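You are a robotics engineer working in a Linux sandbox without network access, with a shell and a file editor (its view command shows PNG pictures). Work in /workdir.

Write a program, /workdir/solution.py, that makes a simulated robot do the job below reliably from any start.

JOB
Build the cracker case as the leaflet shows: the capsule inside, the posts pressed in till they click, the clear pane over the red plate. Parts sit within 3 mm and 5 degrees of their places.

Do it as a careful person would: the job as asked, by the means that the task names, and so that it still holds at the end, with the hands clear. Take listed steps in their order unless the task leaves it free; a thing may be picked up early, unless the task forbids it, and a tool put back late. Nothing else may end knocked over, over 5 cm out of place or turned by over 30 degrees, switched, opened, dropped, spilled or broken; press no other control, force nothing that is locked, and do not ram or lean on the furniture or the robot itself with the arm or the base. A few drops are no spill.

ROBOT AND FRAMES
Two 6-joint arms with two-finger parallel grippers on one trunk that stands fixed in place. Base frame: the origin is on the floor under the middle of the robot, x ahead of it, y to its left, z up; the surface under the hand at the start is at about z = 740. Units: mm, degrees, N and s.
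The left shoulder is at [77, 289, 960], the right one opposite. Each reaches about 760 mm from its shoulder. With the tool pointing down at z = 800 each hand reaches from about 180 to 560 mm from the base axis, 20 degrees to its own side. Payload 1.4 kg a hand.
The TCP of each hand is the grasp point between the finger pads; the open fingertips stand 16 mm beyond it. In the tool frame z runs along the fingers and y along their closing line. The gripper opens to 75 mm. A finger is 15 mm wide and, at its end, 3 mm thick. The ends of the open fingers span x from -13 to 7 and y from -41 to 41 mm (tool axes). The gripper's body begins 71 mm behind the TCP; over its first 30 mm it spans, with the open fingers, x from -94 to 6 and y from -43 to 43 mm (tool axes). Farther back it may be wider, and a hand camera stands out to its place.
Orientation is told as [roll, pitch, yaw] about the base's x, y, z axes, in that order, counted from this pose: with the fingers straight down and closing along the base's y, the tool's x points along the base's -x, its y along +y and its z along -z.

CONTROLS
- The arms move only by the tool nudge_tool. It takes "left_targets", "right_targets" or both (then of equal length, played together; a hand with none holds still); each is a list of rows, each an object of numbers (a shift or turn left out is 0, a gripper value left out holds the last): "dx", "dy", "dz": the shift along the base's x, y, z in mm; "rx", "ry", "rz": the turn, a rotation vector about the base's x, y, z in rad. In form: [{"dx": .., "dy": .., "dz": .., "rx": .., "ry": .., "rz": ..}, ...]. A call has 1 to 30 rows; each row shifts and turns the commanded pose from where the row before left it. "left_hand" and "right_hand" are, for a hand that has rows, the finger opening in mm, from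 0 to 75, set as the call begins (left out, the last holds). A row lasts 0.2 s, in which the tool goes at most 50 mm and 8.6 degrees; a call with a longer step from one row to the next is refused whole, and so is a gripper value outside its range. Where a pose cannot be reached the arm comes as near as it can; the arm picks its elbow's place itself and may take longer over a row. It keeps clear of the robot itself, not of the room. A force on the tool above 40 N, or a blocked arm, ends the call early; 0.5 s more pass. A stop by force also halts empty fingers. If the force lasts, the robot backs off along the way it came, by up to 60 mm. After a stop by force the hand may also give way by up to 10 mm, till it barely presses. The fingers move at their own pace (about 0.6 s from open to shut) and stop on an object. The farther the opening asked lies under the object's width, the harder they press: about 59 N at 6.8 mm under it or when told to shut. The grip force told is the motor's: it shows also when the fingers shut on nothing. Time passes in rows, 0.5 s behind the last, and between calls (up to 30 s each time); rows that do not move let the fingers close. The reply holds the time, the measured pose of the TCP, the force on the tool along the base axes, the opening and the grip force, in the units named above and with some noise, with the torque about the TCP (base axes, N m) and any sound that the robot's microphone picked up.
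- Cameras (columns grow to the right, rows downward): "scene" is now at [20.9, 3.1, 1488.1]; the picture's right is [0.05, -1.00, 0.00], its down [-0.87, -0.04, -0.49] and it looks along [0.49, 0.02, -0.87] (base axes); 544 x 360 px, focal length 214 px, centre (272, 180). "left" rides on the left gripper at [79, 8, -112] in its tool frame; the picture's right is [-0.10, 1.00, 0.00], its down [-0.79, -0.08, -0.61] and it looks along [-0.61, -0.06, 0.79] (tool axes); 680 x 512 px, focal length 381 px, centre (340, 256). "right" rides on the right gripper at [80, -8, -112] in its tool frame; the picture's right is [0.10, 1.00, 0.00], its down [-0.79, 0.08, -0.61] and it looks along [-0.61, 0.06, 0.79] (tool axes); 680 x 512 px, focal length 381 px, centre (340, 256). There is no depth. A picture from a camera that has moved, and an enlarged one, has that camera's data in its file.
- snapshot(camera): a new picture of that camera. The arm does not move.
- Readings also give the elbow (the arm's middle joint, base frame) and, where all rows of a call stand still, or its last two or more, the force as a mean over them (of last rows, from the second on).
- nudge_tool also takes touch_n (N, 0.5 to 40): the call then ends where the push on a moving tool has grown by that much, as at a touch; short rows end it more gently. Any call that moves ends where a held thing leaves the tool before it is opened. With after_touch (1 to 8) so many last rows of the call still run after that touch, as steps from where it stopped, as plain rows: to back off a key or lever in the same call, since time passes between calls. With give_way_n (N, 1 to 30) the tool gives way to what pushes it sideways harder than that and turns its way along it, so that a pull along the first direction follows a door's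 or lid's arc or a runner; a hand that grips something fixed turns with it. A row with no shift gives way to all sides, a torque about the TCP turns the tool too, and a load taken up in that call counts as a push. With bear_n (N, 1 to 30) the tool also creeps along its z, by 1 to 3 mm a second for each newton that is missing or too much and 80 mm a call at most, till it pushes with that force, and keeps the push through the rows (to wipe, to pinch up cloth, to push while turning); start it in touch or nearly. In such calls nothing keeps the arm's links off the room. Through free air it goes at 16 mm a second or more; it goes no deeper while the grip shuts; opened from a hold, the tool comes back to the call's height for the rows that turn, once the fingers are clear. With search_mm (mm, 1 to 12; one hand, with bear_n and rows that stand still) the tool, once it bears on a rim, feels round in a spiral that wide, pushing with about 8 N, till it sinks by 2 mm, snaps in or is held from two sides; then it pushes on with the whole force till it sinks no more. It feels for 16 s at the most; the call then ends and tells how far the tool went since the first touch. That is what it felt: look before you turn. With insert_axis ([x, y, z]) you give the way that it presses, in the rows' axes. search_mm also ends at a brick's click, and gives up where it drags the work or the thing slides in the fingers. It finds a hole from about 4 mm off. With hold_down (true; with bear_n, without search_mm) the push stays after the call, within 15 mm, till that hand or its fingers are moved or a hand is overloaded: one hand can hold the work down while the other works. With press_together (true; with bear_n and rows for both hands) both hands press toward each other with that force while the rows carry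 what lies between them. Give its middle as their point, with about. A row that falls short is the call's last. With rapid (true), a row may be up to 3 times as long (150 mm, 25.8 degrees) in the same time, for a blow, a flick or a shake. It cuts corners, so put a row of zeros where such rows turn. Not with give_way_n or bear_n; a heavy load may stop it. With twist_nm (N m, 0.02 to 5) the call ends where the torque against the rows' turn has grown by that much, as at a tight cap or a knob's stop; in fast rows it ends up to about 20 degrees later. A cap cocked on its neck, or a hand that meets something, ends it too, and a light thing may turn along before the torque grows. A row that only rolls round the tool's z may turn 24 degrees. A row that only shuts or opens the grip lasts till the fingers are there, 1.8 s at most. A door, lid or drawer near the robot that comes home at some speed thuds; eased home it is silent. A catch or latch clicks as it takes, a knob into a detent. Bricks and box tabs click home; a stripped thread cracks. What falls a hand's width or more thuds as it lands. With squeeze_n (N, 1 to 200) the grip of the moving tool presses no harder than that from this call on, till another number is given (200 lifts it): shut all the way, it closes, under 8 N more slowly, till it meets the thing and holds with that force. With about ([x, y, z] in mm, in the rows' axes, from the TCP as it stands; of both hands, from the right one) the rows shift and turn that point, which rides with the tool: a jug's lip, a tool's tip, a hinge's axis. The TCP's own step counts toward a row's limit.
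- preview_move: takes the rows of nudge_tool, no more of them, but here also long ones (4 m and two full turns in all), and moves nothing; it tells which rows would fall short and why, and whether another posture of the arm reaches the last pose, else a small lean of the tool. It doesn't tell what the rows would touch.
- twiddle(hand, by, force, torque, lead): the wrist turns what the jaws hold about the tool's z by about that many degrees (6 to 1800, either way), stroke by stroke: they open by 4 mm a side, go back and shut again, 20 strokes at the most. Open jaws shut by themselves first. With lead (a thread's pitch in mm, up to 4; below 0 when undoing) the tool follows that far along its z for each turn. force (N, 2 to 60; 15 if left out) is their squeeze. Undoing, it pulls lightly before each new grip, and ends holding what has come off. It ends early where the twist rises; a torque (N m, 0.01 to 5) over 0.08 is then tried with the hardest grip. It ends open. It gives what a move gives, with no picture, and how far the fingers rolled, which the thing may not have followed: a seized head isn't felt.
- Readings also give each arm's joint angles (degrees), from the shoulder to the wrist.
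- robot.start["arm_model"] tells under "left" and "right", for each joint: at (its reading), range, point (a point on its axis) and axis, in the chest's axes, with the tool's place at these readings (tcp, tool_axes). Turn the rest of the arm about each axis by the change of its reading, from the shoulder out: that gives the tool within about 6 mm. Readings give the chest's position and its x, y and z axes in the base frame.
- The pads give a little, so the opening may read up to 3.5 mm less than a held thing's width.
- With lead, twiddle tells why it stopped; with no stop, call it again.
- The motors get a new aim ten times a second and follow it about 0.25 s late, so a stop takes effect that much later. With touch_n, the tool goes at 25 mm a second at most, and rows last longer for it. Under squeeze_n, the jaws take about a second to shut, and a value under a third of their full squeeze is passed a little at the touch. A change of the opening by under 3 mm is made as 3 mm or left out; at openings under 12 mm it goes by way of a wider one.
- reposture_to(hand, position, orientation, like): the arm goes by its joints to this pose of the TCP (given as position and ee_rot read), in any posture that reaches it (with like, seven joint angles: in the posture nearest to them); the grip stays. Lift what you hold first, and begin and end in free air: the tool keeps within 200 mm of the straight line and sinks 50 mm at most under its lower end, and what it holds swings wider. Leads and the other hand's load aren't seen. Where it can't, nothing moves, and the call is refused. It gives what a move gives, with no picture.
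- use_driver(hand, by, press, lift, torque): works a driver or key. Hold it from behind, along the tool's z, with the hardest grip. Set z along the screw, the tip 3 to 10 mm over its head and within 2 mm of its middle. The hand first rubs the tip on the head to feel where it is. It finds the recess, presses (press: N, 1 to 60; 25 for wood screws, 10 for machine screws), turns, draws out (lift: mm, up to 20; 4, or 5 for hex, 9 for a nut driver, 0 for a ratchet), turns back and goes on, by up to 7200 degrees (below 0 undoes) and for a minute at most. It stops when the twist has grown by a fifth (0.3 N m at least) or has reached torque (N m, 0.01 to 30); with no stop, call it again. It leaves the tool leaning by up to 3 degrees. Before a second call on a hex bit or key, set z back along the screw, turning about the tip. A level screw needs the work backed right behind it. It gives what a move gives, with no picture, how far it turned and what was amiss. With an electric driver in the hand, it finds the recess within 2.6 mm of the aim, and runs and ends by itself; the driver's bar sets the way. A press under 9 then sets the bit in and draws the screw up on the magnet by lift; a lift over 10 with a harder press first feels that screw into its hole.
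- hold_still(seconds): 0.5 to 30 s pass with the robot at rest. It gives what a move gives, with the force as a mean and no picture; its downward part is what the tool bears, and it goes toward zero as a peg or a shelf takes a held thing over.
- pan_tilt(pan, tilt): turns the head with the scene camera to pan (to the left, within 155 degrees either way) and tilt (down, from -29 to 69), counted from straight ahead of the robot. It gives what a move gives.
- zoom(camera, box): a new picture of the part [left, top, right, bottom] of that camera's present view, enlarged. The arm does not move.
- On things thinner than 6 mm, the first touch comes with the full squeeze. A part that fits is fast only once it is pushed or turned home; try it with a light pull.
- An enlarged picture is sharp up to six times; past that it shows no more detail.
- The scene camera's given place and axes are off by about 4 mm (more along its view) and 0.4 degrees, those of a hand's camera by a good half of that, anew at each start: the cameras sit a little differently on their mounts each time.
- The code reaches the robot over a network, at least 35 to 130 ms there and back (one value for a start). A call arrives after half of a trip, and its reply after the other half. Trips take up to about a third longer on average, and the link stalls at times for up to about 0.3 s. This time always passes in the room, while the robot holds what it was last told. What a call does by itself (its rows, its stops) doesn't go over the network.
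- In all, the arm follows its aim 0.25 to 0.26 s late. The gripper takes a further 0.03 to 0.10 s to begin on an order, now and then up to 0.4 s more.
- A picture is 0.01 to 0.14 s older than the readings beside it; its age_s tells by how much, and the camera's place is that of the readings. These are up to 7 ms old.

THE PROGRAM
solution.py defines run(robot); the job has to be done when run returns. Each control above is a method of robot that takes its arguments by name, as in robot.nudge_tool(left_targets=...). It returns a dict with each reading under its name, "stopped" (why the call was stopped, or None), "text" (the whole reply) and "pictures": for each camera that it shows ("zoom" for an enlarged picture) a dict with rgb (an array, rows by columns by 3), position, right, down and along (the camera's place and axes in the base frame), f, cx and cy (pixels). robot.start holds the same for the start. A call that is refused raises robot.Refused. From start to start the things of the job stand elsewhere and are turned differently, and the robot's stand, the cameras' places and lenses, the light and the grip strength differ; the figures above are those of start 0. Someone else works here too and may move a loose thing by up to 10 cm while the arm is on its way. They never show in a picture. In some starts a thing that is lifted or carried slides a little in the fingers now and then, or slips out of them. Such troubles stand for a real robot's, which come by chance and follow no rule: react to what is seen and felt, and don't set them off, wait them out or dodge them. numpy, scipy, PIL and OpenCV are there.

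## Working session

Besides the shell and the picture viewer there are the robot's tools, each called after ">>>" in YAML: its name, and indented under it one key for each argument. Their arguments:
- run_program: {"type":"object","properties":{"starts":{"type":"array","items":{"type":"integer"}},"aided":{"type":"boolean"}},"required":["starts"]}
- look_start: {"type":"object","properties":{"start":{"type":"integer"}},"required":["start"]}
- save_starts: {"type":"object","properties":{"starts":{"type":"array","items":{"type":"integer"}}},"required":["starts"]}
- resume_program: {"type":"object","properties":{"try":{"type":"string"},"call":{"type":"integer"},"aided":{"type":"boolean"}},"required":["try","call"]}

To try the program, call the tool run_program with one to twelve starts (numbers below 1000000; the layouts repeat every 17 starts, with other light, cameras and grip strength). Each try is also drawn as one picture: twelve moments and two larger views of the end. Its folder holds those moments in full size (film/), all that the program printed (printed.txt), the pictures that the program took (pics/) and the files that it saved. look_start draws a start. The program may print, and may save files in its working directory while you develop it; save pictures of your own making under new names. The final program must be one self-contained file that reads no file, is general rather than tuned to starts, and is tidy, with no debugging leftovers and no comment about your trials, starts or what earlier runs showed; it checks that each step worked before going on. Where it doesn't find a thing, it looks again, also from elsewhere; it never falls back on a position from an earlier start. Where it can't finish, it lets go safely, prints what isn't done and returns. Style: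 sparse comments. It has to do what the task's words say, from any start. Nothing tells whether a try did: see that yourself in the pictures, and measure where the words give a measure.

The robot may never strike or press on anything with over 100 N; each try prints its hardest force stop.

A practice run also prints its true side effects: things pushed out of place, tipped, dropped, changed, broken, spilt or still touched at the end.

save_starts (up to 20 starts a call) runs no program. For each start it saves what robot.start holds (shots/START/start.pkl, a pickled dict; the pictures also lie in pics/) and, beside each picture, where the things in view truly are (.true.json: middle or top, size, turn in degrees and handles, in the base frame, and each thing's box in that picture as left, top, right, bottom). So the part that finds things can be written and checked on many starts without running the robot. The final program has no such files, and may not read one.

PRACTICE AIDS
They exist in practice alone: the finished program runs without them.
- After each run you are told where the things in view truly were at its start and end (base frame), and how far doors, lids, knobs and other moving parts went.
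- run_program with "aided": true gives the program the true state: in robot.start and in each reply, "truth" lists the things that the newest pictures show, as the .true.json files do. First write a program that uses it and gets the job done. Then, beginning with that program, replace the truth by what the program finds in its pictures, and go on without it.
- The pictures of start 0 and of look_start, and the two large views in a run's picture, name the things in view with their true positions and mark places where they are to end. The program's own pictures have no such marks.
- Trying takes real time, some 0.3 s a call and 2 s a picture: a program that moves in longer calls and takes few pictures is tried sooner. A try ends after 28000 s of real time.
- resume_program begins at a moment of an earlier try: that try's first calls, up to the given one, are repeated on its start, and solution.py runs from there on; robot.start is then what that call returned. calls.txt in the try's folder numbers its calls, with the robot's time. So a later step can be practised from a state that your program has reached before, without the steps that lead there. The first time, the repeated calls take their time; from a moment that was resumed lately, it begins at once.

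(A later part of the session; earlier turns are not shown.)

View /workdir/pics/a.png

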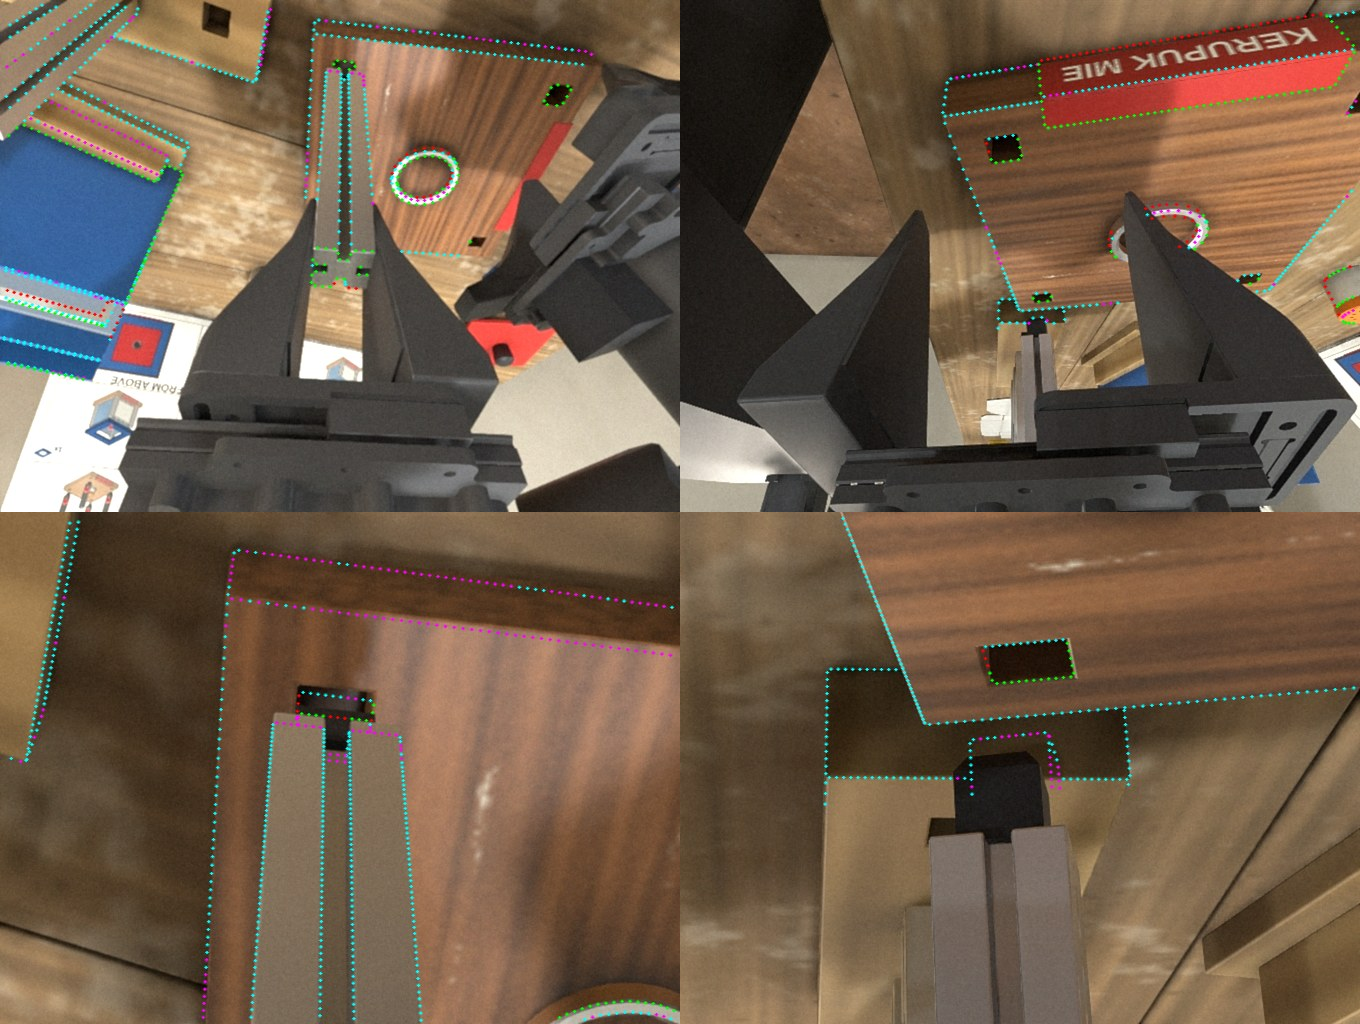

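```bash
cd /workdir; ls; ls src runs; wc -l src/*.py; cat src/a_geometry.py
```

```text
chk.py
dbg.py
ex.py
kin0.py
kinmod.py
mont.py
montage.py
pics
rect.py
runs
shots
solution.py
src
start0
sw.pkl
t.py
tb.py
tb2.py
truth.py
tw.py
runs:
002_start6
003_start6
004_start6
005_start6
006_start6
007_start6
008_start6
009_start6
010_start17
010_start19
010_start20
010_start21
010_start27
010_start33
011_start11

src:
a_geometry.py
b_vision.py
c_arm.py
d_find.py
dev0.py
e_plan.py
f_bench.py
kin.py
z_dev.py
  226 src/a_geometry.py
  266 src/b_vision.py
  214 src/c_arm.py
   83 src/d_find.py
   45 src/dev0.py
  241 src/e_plan.py
  182 src/f_bench.py
   39 src/kin.py
   73 src/z_dev.py
 1369 total
"""Builds the cracker case: capsule, posts, panes, top frame, lid.

Models of the parts are fitted to the edges in the pictures of all three cameras. The fits place the
parts, and they teach each arm how far it truly is from its readings. Lengths in mm, angles in degrees.
"""
import functools
import itertools

import cv2
import numpy as np
from scipy.linalg import block_diag
from scipy.spatial import ConvexHull
from scipy.spatial.distance import cdist
from scipy.spatial.transform import Rotation

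TABLE = 740.0
PLINTH_HEIGHT = 24.0
SOCKET = 70.0
POST_HEIGHT = 130.0
TENON = 14.0
PANE = 128.0
DOWN = np.diag([-1.0, 1.0, -1.0, 1.0])


class Failed(Exception):
    """A step did not work."""


# ---------------------------------------------------------------- poses

def shift(x=0.0, y=0.0, z=0.0):
    T = np.zeros(np.broadcast(x, y, z).shape + (4, 4)) + np.eye(4)
    T[..., 0, 3], T[..., 1, 3], T[..., 2, 3] = x, y, z
    return T


def turn(axis, degrees):
    i, j = {'x': (1, 2), 'y': (2, 0), 'z': (0, 1)}[axis]
    T = np.zeros(np.shape(degrees) + (4, 4)) + np.eye(4)
    T[..., i, i] = T[..., j, j] = np.cos(np.radians(degrees))
    T[..., j, i] = np.sin(np.radians(degrees))
    T[..., i, j] = -T[..., j, i]
    return T


def flat(x, y, z, yaw):
    return shift(x, y, z) @ turn('z', yaw)


def pointing(yaw, tilt=0.0):
    """The tool pointing down, its fingers swung forward by tilt, then turned by yaw."""
    return turn('z', yaw) @ turn('y', -tilt) @ DOWN


def yaw_of(T):
    return float(np.degrees(np.arctan2(T[1, 0], T[0, 0])))


def lean_of(T):
    return float(np.degrees(np.arccos(np.clip(T[2, 2], -1, 1))))


def wrap(angle, period=360.0):
    return (angle + period / 2) % period - period / 2


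def inv(T):
    return np.linalg.inv(T)


def apply(T, points):
    points = np.asarray(points, float)
    if T.ndim == 2:
        return points @ T[:3, :3].T + T[:3, 3]
    return points @ np.swapaxes(T[..., :3, :3], -1, -2) + T[..., None, :3, 3]


def exp6(d):
    T = shift(*d[:3])
    T[:3, :3] = Rotation.from_rotvec(d[3:], degrees=True).as_matrix()
    return T


def log6(T):
    return np.r_[T[:3, 3], Rotation.from_matrix(T[:3, :3]).as_rotvec(degrees=True)]


def apart(A, B):
    d = log6(inv(A) @ B)
    return np.linalg.norm(d[:3]), np.linalg.norm(d[3:])


def between(A, B, count):
    """Poses on the straight way from A to B, B being the last."""
    d = log6(inv(A) @ B)
    return np.array([A @ exp6(d * (k + 1) / count) for k in range(count)])


def grid(*axes):
    return [a.ravel().astype(float) for a in np.meshgrid(*axes, indexing='ij')]


# ---------------------------------------------------------------- shapes

# Shades against the table's: logarithms of brightness, of red over green and of blue over green.
COLOURS = dict(wood=(0, 0, 0), plinth=(-0.04, 0.11, 0), hole=(-0.55, 0.03, 0.1), red=(-0.09, 0.8, 0.16),
               blue=(-0.1, -0.5, 0.57), orange=(0.06, 0.3, -0.33), white=(0.22, -0.16, 0.21),
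               metal=(-0.1, -0.03, 0.05), holder=(-0.07, 0, -0.05), black=(-0.27, -0.12, 0.23), robot=(-0.3, -0.15, 0.25))
SPREADS = dict(wood=(0.16, 0.055, 0.1), plinth=(0.2, 0.06, 0.1), red=(0.35, 0.33, 0.3), blue=(0.4, 0.27, 0.25),
               orange=(0.25, 0.15, 0.27), white=(0.2, 0.085, 0.11))
PAINT = {name: i for i, name in enumerate(COLOURS)}


class Shape:
    """Convex solids, each given as (corners, paint) or (corners, paint, paint of the top).

    bounds are boxes that hold the solids. marks are (points, paint, weight): where that paint shows,
    or with a weight below zero, where it doesn't.
    """

    def __init__(self, solids, bounds=None, marks=()):
        self.marks = marks
        self.bounds = np.array([(c.min(0), c.max(0)) for c in bounds or [solid[0] for solid in solids]])
        planes, paints, owner, edges = [], [], [], []
        for k, (corners, paint, *top) in enumerate(solids):
            hull = ConvexHull(corners).equations
            hull = hull[np.unique(np.round(hull, 3) + 0.0, axis=0, return_index=True)[1]]
            on = (np.abs(corners @ hull[:, :3].T + hull[:, 3]) < 0.01).astype(int)
            edges += [corners[pair] for pair in np.argwhere(np.triu(on @ on.T >= 2, 1))]
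            planes += list(hull)
            paints += [PAINT[top[0] if top and plane[2] > 0.9 else paint] for plane in hull]
            owner += [k] * len(hull)
        self.planes, self.paints, self.owner, self.edges = map(np.array, (planes, paints, owner, edges))
        self.starts = np.flatnonzero(np.diff(self.owner, prepend=-1))
        self.corners = np.vstack([solid[0] for solid in solids])
        self.middle = (self.corners.min(0) + self.corners.max(0)) / 2
        self.radius = np.linalg.norm(self.corners - self.middle, axis=1).max()

    def hit(self, origin, rays):
        """Depth of the first hit of each ray, and the plane that it hits."""
        slope = rays @ self.planes[:, :3].T
        slope[np.abs(slope) < 1e-9] = 1e-9
        t = -(self.planes[:, :3] @ origin + self.planes[:, 3]) / slope
        entering = np.where(slope < 0, t, -np.inf)
        near = np.maximum.reduceat(entering, self.starts, axis=1)
        far = np.minimum.reduceat(np.where(slope > 0, t, np.inf), self.starts, axis=1)
        near[(near > far) | (near < 20)] = np.inf
        first = near.argmin(1)
        return near.min(1), np.where(self.owner == first[:, None], entering, -np.inf).argmax(1)


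def box(x, y, z):
    spans = [s if isinstance(s, tuple) else (-s, s) for s in (x, y, z)]
    return np.array(list(itertools.product(*spans)), float)


def drum(radius, z, sides=32):
    a = np.arange(sides) * 2 * np.pi / sides
    return np.array([(radius * np.cos(t), radius * np.sin(t), h) for t in a for h in z])


def around(corners, count=4):
    return [apply(turn('z', k * 360 / count), corners) for k in range(count)]


def ring(inner, outer, z, count=24):
    c, s = np.cos(np.pi / count), np.sin(np.pi / count)
    return around(np.array([(r * c, r * s * k, h) for r in (inner, outer) for k in (-1, 1) for h in z]), count)


def square(half, z, count=4):
    return np.vstack(around(np.c_[np.full(count, half), np.linspace(-half, half, count, False), np.full(count, z)]))


def spots(x, y, z):
    return np.array(grid(x, y, z)).T


def painted(solids, *paints):
    return [(corners, *paints) for corners in solids]


@functools.cache
def hand_shape(opening, side):
    """Fingers, slide, barrel, wrist and camera of a gripper, in its tool frame."""
    solids = []
    for s in (-1, 1):
        def cut(z, back, thick):
            return [(x, s * (opening / 2 + y), z) for x in (back, 7) for y in (0, thick)]
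        solids += [np.array(cut(16, -9, 3) + cut(-14, -37, 8)), np.array(cut(-14, -37, 8) + cut(-48, -70, 28))]
    wide = max(52.0, opening / 2 + 28)
    solids += [box((-94, 8), wide, (-88, -48)), drum(31, (-150, -88), 8) - (44, 0, 0),
               box((-15, 85), (8 * side - 6, 8 * side + 6), (-130, -116)),
               box((70, 102), (8 * side - 14, 8 * side + 14), (-137, -105))]
    return Shape(painted(solids, 'robot'))


# The plinth's frame lies on its top face, with the red plate toward -y; a post's at its shoulder;
# a pane's in the middle of its lower edge; the others' in the middle of their undersides.
PLINTH = Shape([(box(90, 90, (-PLINTH_HEIGHT, 0)), 'plinth'), (box(52, (-92, -78), (-PLINTH_HEIGHT + 1, 0.3)), 'red')]
               + painted(around(box(6.6, 6.6, (-1, 0.05)) + (SOCKET, SOCKET, 0)), 'hole')
               + painted(ring(21.2, 25.2, (3, 7)), 'white'),
               [box(90, (-92, 90), (-PLINTH_HEIGHT, 0)), box(22, 22, (0, 7))],
               [(np.vstack([square(83, 0, 5), square(45, 0, 2)]), 'plinth', 1), (square(100, 0, 5), 'plinth', -1),
                (drum(23.2, [7], 12), 'white', 0.7), (drum(32, [7], 12), 'white', -0.7),
                (spots(range(-40, 41, 20), -85, 0), 'red', 0.7), (spots(range(-40, 41, 20), -70, 0), 'red', -0.7)])
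POST = Shape(painted(around(box((2, 10), (2, 10), (0, POST_HEIGHT))) + [box(5, 5, (0, POST_HEIGHT))], 'metal', 'white')
             + [(box(6, 6, (-TENON, 0)), 'metal')], [box(10, 10, (0, POST_HEIGHT)), box(6, 6, (-TENON, 0))],
             [(square(5, POST_HEIGHT, 1), 'white', 1), (square(17, POST_HEIGHT, 2), 'white', -1)])
BLUE_PANE = Shape([(box(PANE / 2, 1.5, (0, PANE)), 'blue')], None,
                  [(spots((-57, -20, 20, 57), 0, (95, 120)), 'blue', 1), (spots((-73, 73), 0, (120, 138)), 'blue', -0.7)])
CLEAR_PANE = Shape(painted([box(58, 1.5, (z, z + 5)) for z in (6, 117)]
                           + [box((x, x + 5), 1.5, (6, 122)) for x in (-58, 53)], 'white'), [box(PANE / 2, 1.5, (0, PANE))],
                   [(spots((-50, -20, 20, 50), 0, 120), 'white', 1), (spots((-50, -20, 20, 50), 0, 120), 'blue', -1)])
CAPSULE = Shape([(drum(20, (0, 23)), 'white'), (drum(20.5, (23, 32)), 'orange')], [box(19, 19, (0, 32))],
                [(drum(17, [32], 8), 'orange', 1), (drum(31, [32], 8), 'orange', -1)])
FRAME = Shape(painted(around(box((50, 86), 86, (10, 20))) + around(box((82, 86), 86, (0, 10))), 'blue'),
              around(box((50, 86), 86, (0, 20))),
              [(np.vstack([square(57, 20), square(80, 20)]), 'blue', 1), (np.vstack([square(36, 20), square(100, 20)]), 'blue', -1)])
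LID = Shape([(box(59, 59, (6, 11)), 'red'), (box(48, 48, (0, 6)), 'red'), (drum(11, (11, 37), 24), 'black')],
            [box(59, 59, (0, 11)), box(10, 10, (11, 37))], [(square(53, 11), 'red', 1), (square(68, 11), 'red', -1)])
POST_HOLDER = Shape([(box(105, 28, (0, 22)), 'holder')])
PANE_SLOTS = (-67.5, -22.5, 22.5, 67.5)
PANE_HOLDER = Shape(painted([box(60, 90, (0, 10))] + [box(50, (y + a, y + b), (10, 34)) for y in PANE_SLOTS
                                                     for a, b in ((-10, -2), (2, 10))], 'holder'),
                    [box(60, 90, (0, 10)), box(50, 77.5, (10, 34))])
```

```bash
cd /workdir; cat src/b_vision.py src/c_arm.py
```

```text
# ---------------------------------------------------------------- fitting models to pictures

FEATURES = np.array([[1 / 3, 1, 0], [1 / 3, -1, -1], [1 / 3, 0, 1]], np.float32) * np.float32([0.5, 1, 1])
SHADES = np.array(list(COLOURS.values()))


class Node:
    """A pose relative to a parent, with its uncertainty along and about its own axes."""

    def __init__(self, T, sigma=0.0, parent=None, shape=None, name=''):
        self.parent, self.shape, self.name = parent, shape, name
        self.put(T, sigma)

    def put(self, T, sigma):
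        self.T = T.copy()
        sigma = np.ravel(sigma).astype(float)
        self.cov = np.diag(np.repeat(sigma, 6 // len(sigma)) ** 2 + 1e-8)

    def loosen(self, sigma):
        sigma = np.ravel(sigma).astype(float)
        self.cov = self.cov + np.diag(np.repeat(sigma, 6 // len(sigma)) ** 2)

    def attach(self, parent, sigma):
        pose = self.pose
        self.parent = parent
        self.put(inv(parent.pose) @ pose if parent else pose, sigma)

    @property
    def pose(self):
        return self.parent.pose @ self.T if self.parent else self.T

    @property
    def at(self):
        return self.pose[:3, 3]

    def chain(self):
        return [self] + (self.parent.chain() if self.parent else [])


class View:
    """A picture and the node of the camera that took it."""

    def __init__(self, picture, camera):
        self.rgb, self.camera, self.f = np.ascontiguousarray(picture['rgb'][:, :, :3]), camera, float(picture['f'])
        self.centre = np.array([picture['cx'], picture['cy']]) - 0.5
        self.size = np.array(self.rgb.shape[1::-1])

    def smooth(self):
        return cv2.GaussianBlur(self.rgb.astype(np.float32), (0, 0), 0.7)

    def shades(self):
        return np.log(self.smooth + 20) @ FEATURES

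    def project(self, points):
        p = apply(inv(self.camera.pose), points)
        return p[..., :2] / np.maximum(p[..., 2:], 1.0) * self.f + self.centre

    def inside(self, pixels, margin=0):
        return ((pixels > margin) & (pixels < self.size - 1 - margin)).all(-1)

    def rays(self, pixels):
        d = (np.asarray(pixels, float) - self.centre) / self.f
        return np.concatenate([d, np.ones_like(d[..., :1])], -1) @ self.camera.pose[:3, :3].T

    def on_plane(self, pixels, z):
        rays = self.rays(pixels)
        return self.camera.at + rays * (z - self.camera.at[2]) / rays[..., 2:]

    def cast(self, pixels, bodies):
        """Depth, paint and normal of what the model shows at these pixels."""
        rays, origin = self.rays(pixels), self.camera.at
        depth, paint, normal = np.full(len(rays), np.inf), np.zeros(len(rays), int), np.zeros((len(rays), 3))
        unit = rays / np.linalg.norm(rays, axis=1, keepdims=True)
        for body in bodies:
            T, shape = body.pose, body.shape
            to_middle = apply(T, shape.middle) - origin
            near = np.flatnonzero(to_middle @ to_middle - (unit @ to_middle) ** 2 < shape.radius ** 2)
            if len(near):
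                t, plane = shape.hit(apply(inv(T), origin), rays[near] @ T[:3, :3])
                closer = t < depth[near]
                near, plane = near[closer], plane[closer]
                depth[near], paint[near] = t[closer], shape.paints[plane]
                normal[near] = shape.planes[plane, :3] @ T[:3, :3].T
        return depth, paint, normal


class Edges:
    """Points along the edges of one body that a view should show."""

    def __init__(self, view, body, scene, spacing=7.0):
        self.view, self.body = view, body
        T, edges = body.pose, body.shape.edges
        to_camera = inv(view.camera.pose) @ T
        ends = apply(to_camera, edges)
        length = np.linalg.norm(np.diff(view.project(apply(T, edges)), axis=1)[:, 0], axis=1)
        count = np.where((ends[..., 2].max(1) > 25) & (length > 2), np.clip(length // spacing, 1, 120), 0).astype(int)
        edge = np.repeat(np.arange(len(edges)), count)
        along = (np.arange(len(edge)) - np.repeat(np.cumsum(count) - count, count) + 0.5) / count[edge]
        direction = edges[edge, 1] - edges[edge, 0]
        points = edges[edge, 0] + direction * along[:, None]
        depth = apply(to_camera, points)[:, 2]
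        pixels = view.project(apply(T, points))
        keep = view.inside(pixels, 4) & (depth > 25)
        edge, direction, points, depth, pixels = (a[keep] for a in (edge, direction, points, depth, pixels))
        tangent = view.project(apply(T, points + direction * 0.01)) - pixels
        normal = tangent[:, ::-1] * (1, -1) / (np.linalg.norm(tangent, axis=1, keepdims=True) + 1e-12)
        rays = np.vstack([pixels + normal * k for k in (-0.05, 0.05, -1.8, 1.8)])
        d, paint, facing = (a.reshape(4, len(pixels), *a.shape[1:]) for a in view.cast(rays, scene))
        touches = np.abs(d[:2] - depth) < 1.0
        same = touches.all(0) & (paint[0] == paint[1]) & ((facing[0] * facing[1]).sum(1) > 0.9)
        keep = touches.any(0) & (d[:2].min(0) > depth - 1.0) & ~same & (paint != PAINT['robot']).all(0)
        self.points, self.normal, self.pixels, self.depth, edge = (a[keep] for a in (points, normal, pixels, depth, edge))
        step = (SHADES[paint[1]] - SHADES[paint[0]])[keep]
        size = np.linalg.norm(step, axis=1)
        self.known = (size > 0.3) & ((paint[0] == paint[2]) & (paint[1] == paint[3]))[keep]
        self.step = step / np.maximum(size, 0.3)[:, None]
        self.full = np.where(self.known, np.clip(0.4 * size, 0.12, 0.3), 0.09)
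        self.trust = np.where(self.known, 1.0, 0.4) / np.sqrt(np.maximum(np.bincount(edge)[edge] / 3, 1))

    def __len__(self):
        return len(self.points)

    def response(self, change):
        """How well changes of shade across the points (points, ..., 3) match the expected ones; 1 is good."""
        shape = (-1,) + (1,) * (change.ndim - 2)
        signed = (change * self.step.reshape(shape + (3,))).sum(-1)
        plain = np.sqrt((change * change).sum(-1))
        return np.where(self.known.reshape(shape), signed, plain) / self.full.reshape(shape)

    def search(self, reach):
        """Finds up to four edges in the picture within reach of each point."""
        s = np.arange(-reach - 4, reach + 5, dtype=float)
        n = self.normal[:, None]
        grid = self.pixels[:, None] + n * s[:, None]
        profile = np.mean([cv2.remap(self.view.smooth, (grid + k * n[..., ::-1] * (1, -1)).astype(np.float32), None,
                                     cv2.INTER_LINEAR, borderMode=cv2.BORDER_REPLICATE) for k in (-2, -1, 0, 1, 2)], 0)
        shade = np.log(profile + 20) @ FEATURES
        r = self.response(shade[:, 2:] - shade[:, :-2]) * 1.6
        peak = np.where((r[:, 3:-3] >= r[:, 2:-4]) & (r[:, 3:-3] > r[:, 4:-2]), r[:, 3:-3], 0)
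        best = np.argsort(-peak, axis=1)[:, :4]
        rows = np.arange(len(peak))[:, None]
        strength = peak[rows, best]
        self.strength = np.clip(strength - 0.3, 0, 1) * np.sqrt(np.maximum(strength, 0) / (strength[:, :1] + 1e-6))
        slope = np.linalg.norm(profile[:, 2:] - profile[:, :-2], axis=2)
        best = best + 3
        best += np.argmax([slope[rows, best + k] for k in (-1, 0, 1)], 0) - 1
        a, b, c = (slope[rows, best + k] for k in (-1, 0, 1))
        self.offset = s[1:-1][best] + np.clip((a - c) / np.minimum(2 * (a - 2 * b + c), -1e-6), -0.6, 0.6)

    def misfit(self):
        now = self.view.project(apply(self.body.pose, self.points))
        return self.offset - ((now - self.pixels) * self.normal).sum(1)[:, None]

    def slack(self):
        return np.hypot(0.45, 0.12 * self.view.f / self.depth)

    def matched(self):
        near = np.abs(self.misfit()) < 2.5 * self.slack()[:, None]
        return np.minimum(2 * (self.strength * near).max(1), 1)

    def jacobian(self, nodes):
        """Pixels (points, 2) that the points move for each freedom of the nodes."""
        camera, world = self.view.camera.pose, apply(self.body.pose, self.points)
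        p = apply(inv(camera), world)
        g = (camera[:3, :2].T - (p[:, :2] / p[:, 2:])[..., None] * camera[:3, 2]) * (self.view.f / p[:, 2])[:, None, None]
        J = np.zeros((len(p), 2, 6 * len(nodes)))
        moves, sees = self.body.chain(), self.view.camera.chain()
        for k, node in enumerate(nodes):
            sign = (node in moves) - (node in sees)
            if sign:
                T = node.pose
                J[..., 6 * k:6 * k + 3] = sign * g @ T[:3, :3]
                J[..., 6 * k + 3:6 * k + 6] = sign * np.radians(np.cross((world - T[:3, 3])[:, None], g) @ T[:3, :3])
        return J


def visible_edges(views, bodies, scene, spacing=7.0):
    return [e for e in (Edges(v, b, scene, spacing) for v in views for b in bodies) if len(e)]


def scatter(view, bodies, scene, node, rng):
    """The step of a node, within its uncertainty, that brings the bodies' edges onto those of the picture."""
    groups = visible_edges([view], bodies, scene, 14.0)
    if not groups:
        return np.zeros(6)
    root = np.linalg.cholesky(node.cov)
    slopes = [(e.jacobian([node]) @ root).astype(np.float32) for e in groups]
    motion = np.vstack(slopes).reshape(-1, 6)
    metric = motion.T @ motion / len(motion)
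    total = sum(e.trust.sum() for e in groups)
    tries = np.vstack([np.zeros(6), rng.normal(size=(900, 6)) * 1.3])
    widest = np.clip(np.sqrt(np.trace(metric)) / 3, 2, 9)
    for blur in np.geomspace(widest, 1.2, 5):
        image = cv2.GaussianBlur(view.shades, (0, 0), blur)
        score = -0.003 * total * (tries ** 2).sum(1)
        for e, J in zip(groups, slopes):
            at = e.pixels[:, None].astype(np.float32) + (J @ tries.T.astype(np.float32)).transpose(0, 2, 1)
            across = (e.normal[:, None] * blur * 1.2).astype(np.float32)
            change = np.subtract(*(cv2.remap(image, at + k * across, None, cv2.INTER_LINEAR,
                                             borderMode=cv2.BORDER_REPLICATE) for k in (1, -1)))
            r = np.clip(e.response(change) * 0.6, -0.5, 1)
            score += (e.trust * np.where(e.known, 1, 0.6 / blur ** 0.5)) @ r
        leaders = []
        for i in np.argsort(-score)[:200]:
            if len(leaders) < 8 and all((tries[i] - o) @ metric @ (tries[i] - o) > (0.5 * blur) ** 2 for o in leaders):
                leaders.append(tries[i])
        spread = np.linalg.cholesky(np.linalg.inv(metric / (0.45 * blur) ** 2 + np.eye(6) * 2))
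        tries = np.vstack([leaders, np.repeat(leaders, 50, 0) + rng.normal(size=(50 * len(leaders), 6)) @ spread.T])
    return root @ tries[0]


def fit(views, bodies, scene, nodes, rough=(), reach=7):
    """Moves the nodes till the bodies' edges lie on those of the views, and narrows their uncertainty.

    rough lists (view, bodies, node) for nodes that have to be searched for first. Returns, for each
    body, the share of its edges that were found and how much edge there was to find.
    """
    priors = [node.T.copy() for node in nodes]
    belief = np.zeros((6 * len(nodes),) * 2)
    for k, node in enumerate(nodes):
        belief[6 * k:6 * k + 6, 6 * k:6 * k + 6] = np.linalg.inv(node.cov)
    rng = np.random.default_rng(0)
    for view, guides, node in rough:
        node.T = node.T @ exp6(scatter(view, guides, scene, node, rng))
    groups, H = [], belief
    for widths in ((reach / 2, reach / 3, reach / 4), (reach / 4, reach / 7, 0, 0, 0)):
        groups = visible_edges(views, bodies, scene)
        for e in groups:
            e.search(int(max(4, 2.2 * widths[0])))
            e.slopes = np.einsum('ni,nij->nj', e.normal, e.jacobian(nodes))
        for width in widths:
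            H = belief.copy()
            pull = -belief @ np.concatenate([log6(inv(T) @ node.T) for T, node in zip(priors, nodes)])
            for e in groups:
                r, sigma = e.misfit(), np.hypot(e.slack(), width)[:, None]
                w = e.strength * np.exp(-0.5 * (r / (1.3 * sigma)) ** 2)
                w *= e.trust[:, None] / (w.sum(1, keepdims=True) + 0.15) / sigma ** 2
                H += e.slopes.T @ (e.slopes * w.sum(1)[:, None])
                pull += e.slopes.T @ (w * r).sum(1)
            for node, step in zip(nodes, np.linalg.solve(H, pull).reshape(-1, 6)):
                node.T = node.T @ exp6(step)
    cov = np.linalg.inv(H)
    for k, node in enumerate(nodes):
        node.cov = cov[6 * k:6 * k + 6, 6 * k:6 * k + 6]
    return Match(groups, nodes, cov)


class Match:
    """The outcome of a fit."""

    def __init__(self, groups, nodes, cov):
        self.groups, self.nodes, self.cov = groups, nodes, cov
        self.found = [e.matched() for e in groups]

    def tally(self, body=None, camera=None):
        pairs = [(e.trust, found) for e, found in zip(self.groups, self.found)
                 if body in (None, e.body) and camera in (None, e.view.camera)]
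        return sum(t @ f for t, f in pairs), sum(t.sum() for t, _ in pairs)

    def share(self, body=None, camera=None):
        found, total = self.tally(body, camera)
        return found / (total + 1.0)


# ---------------------------------------------------------------- the arms

# Joints: swing, shoulder, elbow, wrist pitch, wrist roll, spin.
RANGE = np.array([(-120, 120), (-60, 116), (22, 172), (-87, 87), (-86, 86), (-117, 117)], float)
AXES = (2, 1, 1, 1, 0, 2)
TOOL = DOWN @ shift(44, 0, 166.3)
ROW_KEYS = ('dx', 'dy', 'dz', 'rx', 'ry', 'rz')


def links(side, q):
    """The frames after each of the six joints, and the tool's."""
    q = np.moveaxis(np.asarray(q, float), -1, 0)
    steps = (shift(60, 300 * side, 960) @ turn('z', q[0]), shift(20) @ turn('y', q[1]),
             shift(z=264) @ turn('y', q[2] - 90), shift(245, 0, 60) @ turn('y', q[3] - 90),
             shift(z=-74) @ turn('x', q[4]), turn('z', q[5]), TOOL)
    return list(itertools.accumulate(steps, np.matmul))


def joints(side, T):
    """Joint angles for tool poses; out of reach, the elbow's falls below its range."""
    W = T @ inv(TOOL)
    x, y, z = W[..., 0, 3] - 60, W[..., 1, 3] - 300 * side, W[..., 2, 3] - 960
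    swing = np.arctan2(y, x)
    c, s = np.cos(swing)[..., None], np.sin(swing)[..., None]
    out, across = c * W[..., 0, :3] + s * W[..., 1, :3], c * W[..., 1, :3] - s * W[..., 0, :3]
    pitch = np.arctan2(out[..., 2], W[..., 2, 2])
    r, z = np.hypot(x, y) - 20 + 74 * np.sin(pitch), z + 74 * np.cos(pitch)
    upper, fore = 264.0, np.hypot(245, 60)
    cosine = (r * r + z * z - upper ** 2 - fore ** 2) / (2 * upper * fore)
    bend = np.arccos(np.clip(cosine, -1, 1)) - np.maximum(cosine - 1, 0)
    shoulder = np.arctan2(r, z) - np.arctan2(fore * np.sin(bend), upper + fore * np.cos(bend))
    elbow = bend + np.arctan2(60, 245)
    return np.degrees(np.stack([swing, shoulder, elbow, pitch + np.pi - shoulder - elbow,
                                -np.arcsin(np.clip(across[..., 2], -1, 1)),
                                np.arctan2(across[..., 0], across[..., 1])], -1))


def leeway(q):
    return np.minimum(q - RANGE[:, 0], RANGE[:, 1] - q).min(-1)


def moments(frames, point, force):
    """The torque about each joint (N m) of a force (N) at a point."""
    return np.array([F[:3, a] @ np.cross(point - F[:3, 3], force) for F, a in zip(frames, AXES)]) / 1000


def posture(side, q):
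    """The tool's motion for a degree of each joint, in its own axes, and the joints' load by the arm's weight."""
    frames = links(side, q)
    tool = frames[6]
    J = np.array([np.r_[np.radians(np.cross(F[:3, a], tool[:3, 3] - F[:3, 3])) @ tool[:3, :3], F[:3, a] @ tool[:3, :3]]
                  for F, a in zip(frames, AXES)]).T
    load = sum(moments(frames, point, (0, 0, -weight)) * (np.arange(6) < carriers) for point, weight, carriers in
               ((frames[2][:3, 3], 12, 2), (frames[3][:3, 3], 10, 3), (apply(tool, (-35, 0, -100)), 9, 6)))
    return J, load


def camera_pose(picture):
    T = shift(*picture['position'])
    T[:3, :3] = Rotation.from_matrix(np.array([picture[k] for k in ('right', 'down', 'along')]).T).as_matrix()
    return T


class Calibration:
    """How far the tool truly is from its reading: a Gaussian process over the joints' errors."""

    OFFSET = np.array([1.2, 1.2, 1.2, 1.5, 1.2, 1.2])
    SAG = np.array([0, 0.15, 0.25, 0.8, 0.8, 0.8])
    DRIFT = 0.3
    PLAY = np.array([0.15, 0.05, 0.05, 0.1, 0.1, 0.1])
    FIXED = np.array([1.5, 1.5, 2.0, 0.3, 0.3, 0.3])
    NOISE = np.array([0.4, 0.4, 0.4, 0.1, 0.1, 0.1])

    def __init__(self, side):
        self.side, self.samples, self.errors, self.noises = side, [], [], []

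    def kernel(self, A, B):
        (qa, Ja, la), (qb, Jb, lb) = (map(np.array, zip(*samples)) for samples in (A, B))
        near = np.exp(-0.5 * ((qa[:, None] - qb) ** 2).sum(-1) / 30 ** 2)[..., None]
        shared = self.OFFSET ** 2 + self.SAG ** 2 * la[:, None] * lb + self.DRIFT ** 2 * near
        K = np.einsum('aij,abj,bkj->aibk', Ja, shared, Jb) + np.diag(self.FIXED ** 2)[None, :, None]
        return K.reshape(6 * len(A), 6 * len(B))

    def jitter(self, J):
        return J * self.PLAY ** 2 @ J.T + np.diag(self.NOISE ** 2)

    def add(self, q, error, cov):
        J, load = posture(self.side, q)
        self.samples = self.samples[-59:] + [(q, J, load)]
        self.errors = self.errors[-59:] + [error]
        self.noises = self.noises[-59:] + [cov + self.jitter(J)]
        self.inverse = np.linalg.inv(self.kernel(self.samples, self.samples) + block_diag(*self.noises))

    def predict(self, q):
        sample = [(q, *posture(self.side, q))]
        error, cov = np.zeros(6), self.kernel(sample, sample) + self.jitter(sample[0][1])
        if self.samples:
            k = self.kernel(sample, self.samples)
            gain = k @ self.inverse
            error, cov = gain @ np.concatenate(self.errors), cov - gain @ k.T
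        return error, cov


class Arm:
    """One arm: its reading, the pose that it was told (aim), and where its hand truly is."""

    def __init__(self, name, robot):
        self.name, self.side, self.robot = name, 1 if name == 'left' else -1, robot
        self.calibration = Calibration(self.side)
        self.hand, self.held = Node(np.eye(4), name=name + ' hand'), None
        self.anchor, self.rest = np.zeros(6), np.zeros(6)
        self.take(robot.start)
        self.aim, self.opening = self.read.copy(), self.width
        self.camera = Node(inv(self.read) @ camera_pose(robot.start['pictures'][name]), 0, self.hand)

    def take(self, reply):
        read = shift(*reply[self.name + '_position'])
        read[:3, :3] = Rotation.from_euler('xyz', reply[self.name + '_ee_rot'], degrees=True).as_matrix()
        self.reply, self.width = reply, float(reply[self.name + '_gripper_width'])
        self.force = np.array(reply[self.name + '_force'], float)
        self.hand.shape = hand_shape(round(self.width / 2) * 2, self.side)
        self.place(read @ DOWN)

    def place(self, read):
        self.read, self.q = read, joints(self.side, read)
        self.hand.T = read @ self.error(self.q)
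        self.hand.cov = 2 * self.calibration.predict(self.q)[1]

    def error(self, q):
        near = np.exp(-0.5 * ((q - self.anchor) ** 2).sum() / 20 ** 2)
        return exp6(self.calibration.predict(q)[0] + near * self.rest)

    def learn(self):
        """Takes the hand's pose, as a fit has left it, for the truth."""
        error = log6(inv(self.read) @ self.hand.T)
        self.calibration.add(self.q, error, self.hand.cov)
        self.anchor, self.rest = self.q, error - self.calibration.predict(self.q)[0]

    def reading_for(self, pose):
        """The joint readings at which the hand truly has this pose."""
        q = joints(self.side, pose)
        for _ in range(3):
            q = joints(self.side, pose @ inv(self.error(np.clip(q, *RANGE.T))))
        return q

    @property
    def told(self):
        return joints(self.side, self.aim)

    def play(self, qs, opening=None, **options):
        """Tells the arm these joint angles, a row each."""
        if opening is not None:
            self.opening = options[self.name + '_hand'] = float(round(np.clip(opening, 0, 75), 1))
        poses = links(self.side, np.clip(qs, *RANGE.T))[6]
        rows, aim = [], self.aim
        for goal in poses:
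            distance, angle = apart(aim, goal)
            for pose in between(aim, goal, int(max(distance / 45, angle / 8)) + 1):
                step = np.round(pose[:3, 3] - aim[:3, 3], 1)
                spin = np.round(Rotation.from_matrix(pose[:3, :3] @ aim[:3, :3].T).as_rotvec(), 3)
                aim = aim.copy()
                aim[:3, 3] += step
                aim[:3, :3] = Rotation.from_rotvec(spin).as_matrix() @ aim[:3, :3]
                rows.append((dict(zip(ROW_KEYS, map(float, np.r_[step, spin]))), aim))
        for k in range(0, len(rows), 30):
            batch, aims = zip(*rows[k:k + 30])
            self.take(self.robot.nudge_tool(**{self.name + '_targets': list(batch)}, **options))
            self.aim = aims[-1]
            if self.reply['stopped']:
                self.resync()
                return False
        return True

    def resync(self):
        """Makes the aim known again after the robot has changed it by itself."""
        self.aim = self.read.copy()
        try:
            self.take(self.robot.reposture_to(hand=self.name, position=list(self.reply[self.name + '_position']),
                                              orientation=list(self.reply[self.name + '_ee_rot']),
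                                              like=list(self.reply[self.name + '_joint angles'])))
        except self.robot.Refused:
            pass

    def sweep(self, path, pace=5.0, **options):
        """Follows a path of joint angles from the present aim, easing in and out."""
        path = np.vstack([self.told, path])
        length = np.r_[0, np.cumsum(np.abs(np.diff(path, axis=0) * (1, 1, 1, 0.8, 0.8, 0.7)).max(1) + 1e-6)]
        count = int(length[-1] / pace * 1.3) + 3
        t = np.arange(1, count + 1) / count
        s = length[-1] * (t - np.sin(2 * np.pi * t) / (4 * np.pi))
        return self.play(np.array([np.interp(s, length, column) for column in path.T]).T, **options)

    def grip(self, opening, rows=4, **options):
        return self.play([self.told] * rows, opening, **options)

    def line(self, pose, step=5.0, **options):
        """Moves the hand straight to a pose, in rows of that many mm."""
        start, goal = self.read, links(self.side, self.reading_for(pose))[6]
        distance, angle = apart(start, goal)
        count = int(max(distance, angle * 4) / step) + 2
        path = joints(self.side, between(start, goal, count))
        lead = self.told - self.q
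        return self.play(path + lead * np.linspace(1, 0, count + 1)[1:, None], **options)

    def settle(self, pose, near=1.5, tries=4):
        """Corrects the aim till the hand is that near a pose."""
        goal = self.reading_for(pose)
        for _ in range(tries):
            distance, angle = apart(self.hand.pose, pose)
            if distance < near and angle < near * 0.6:
                break
            self.play([self.told + 0.8 * (goal - self.q)] * 2)
```

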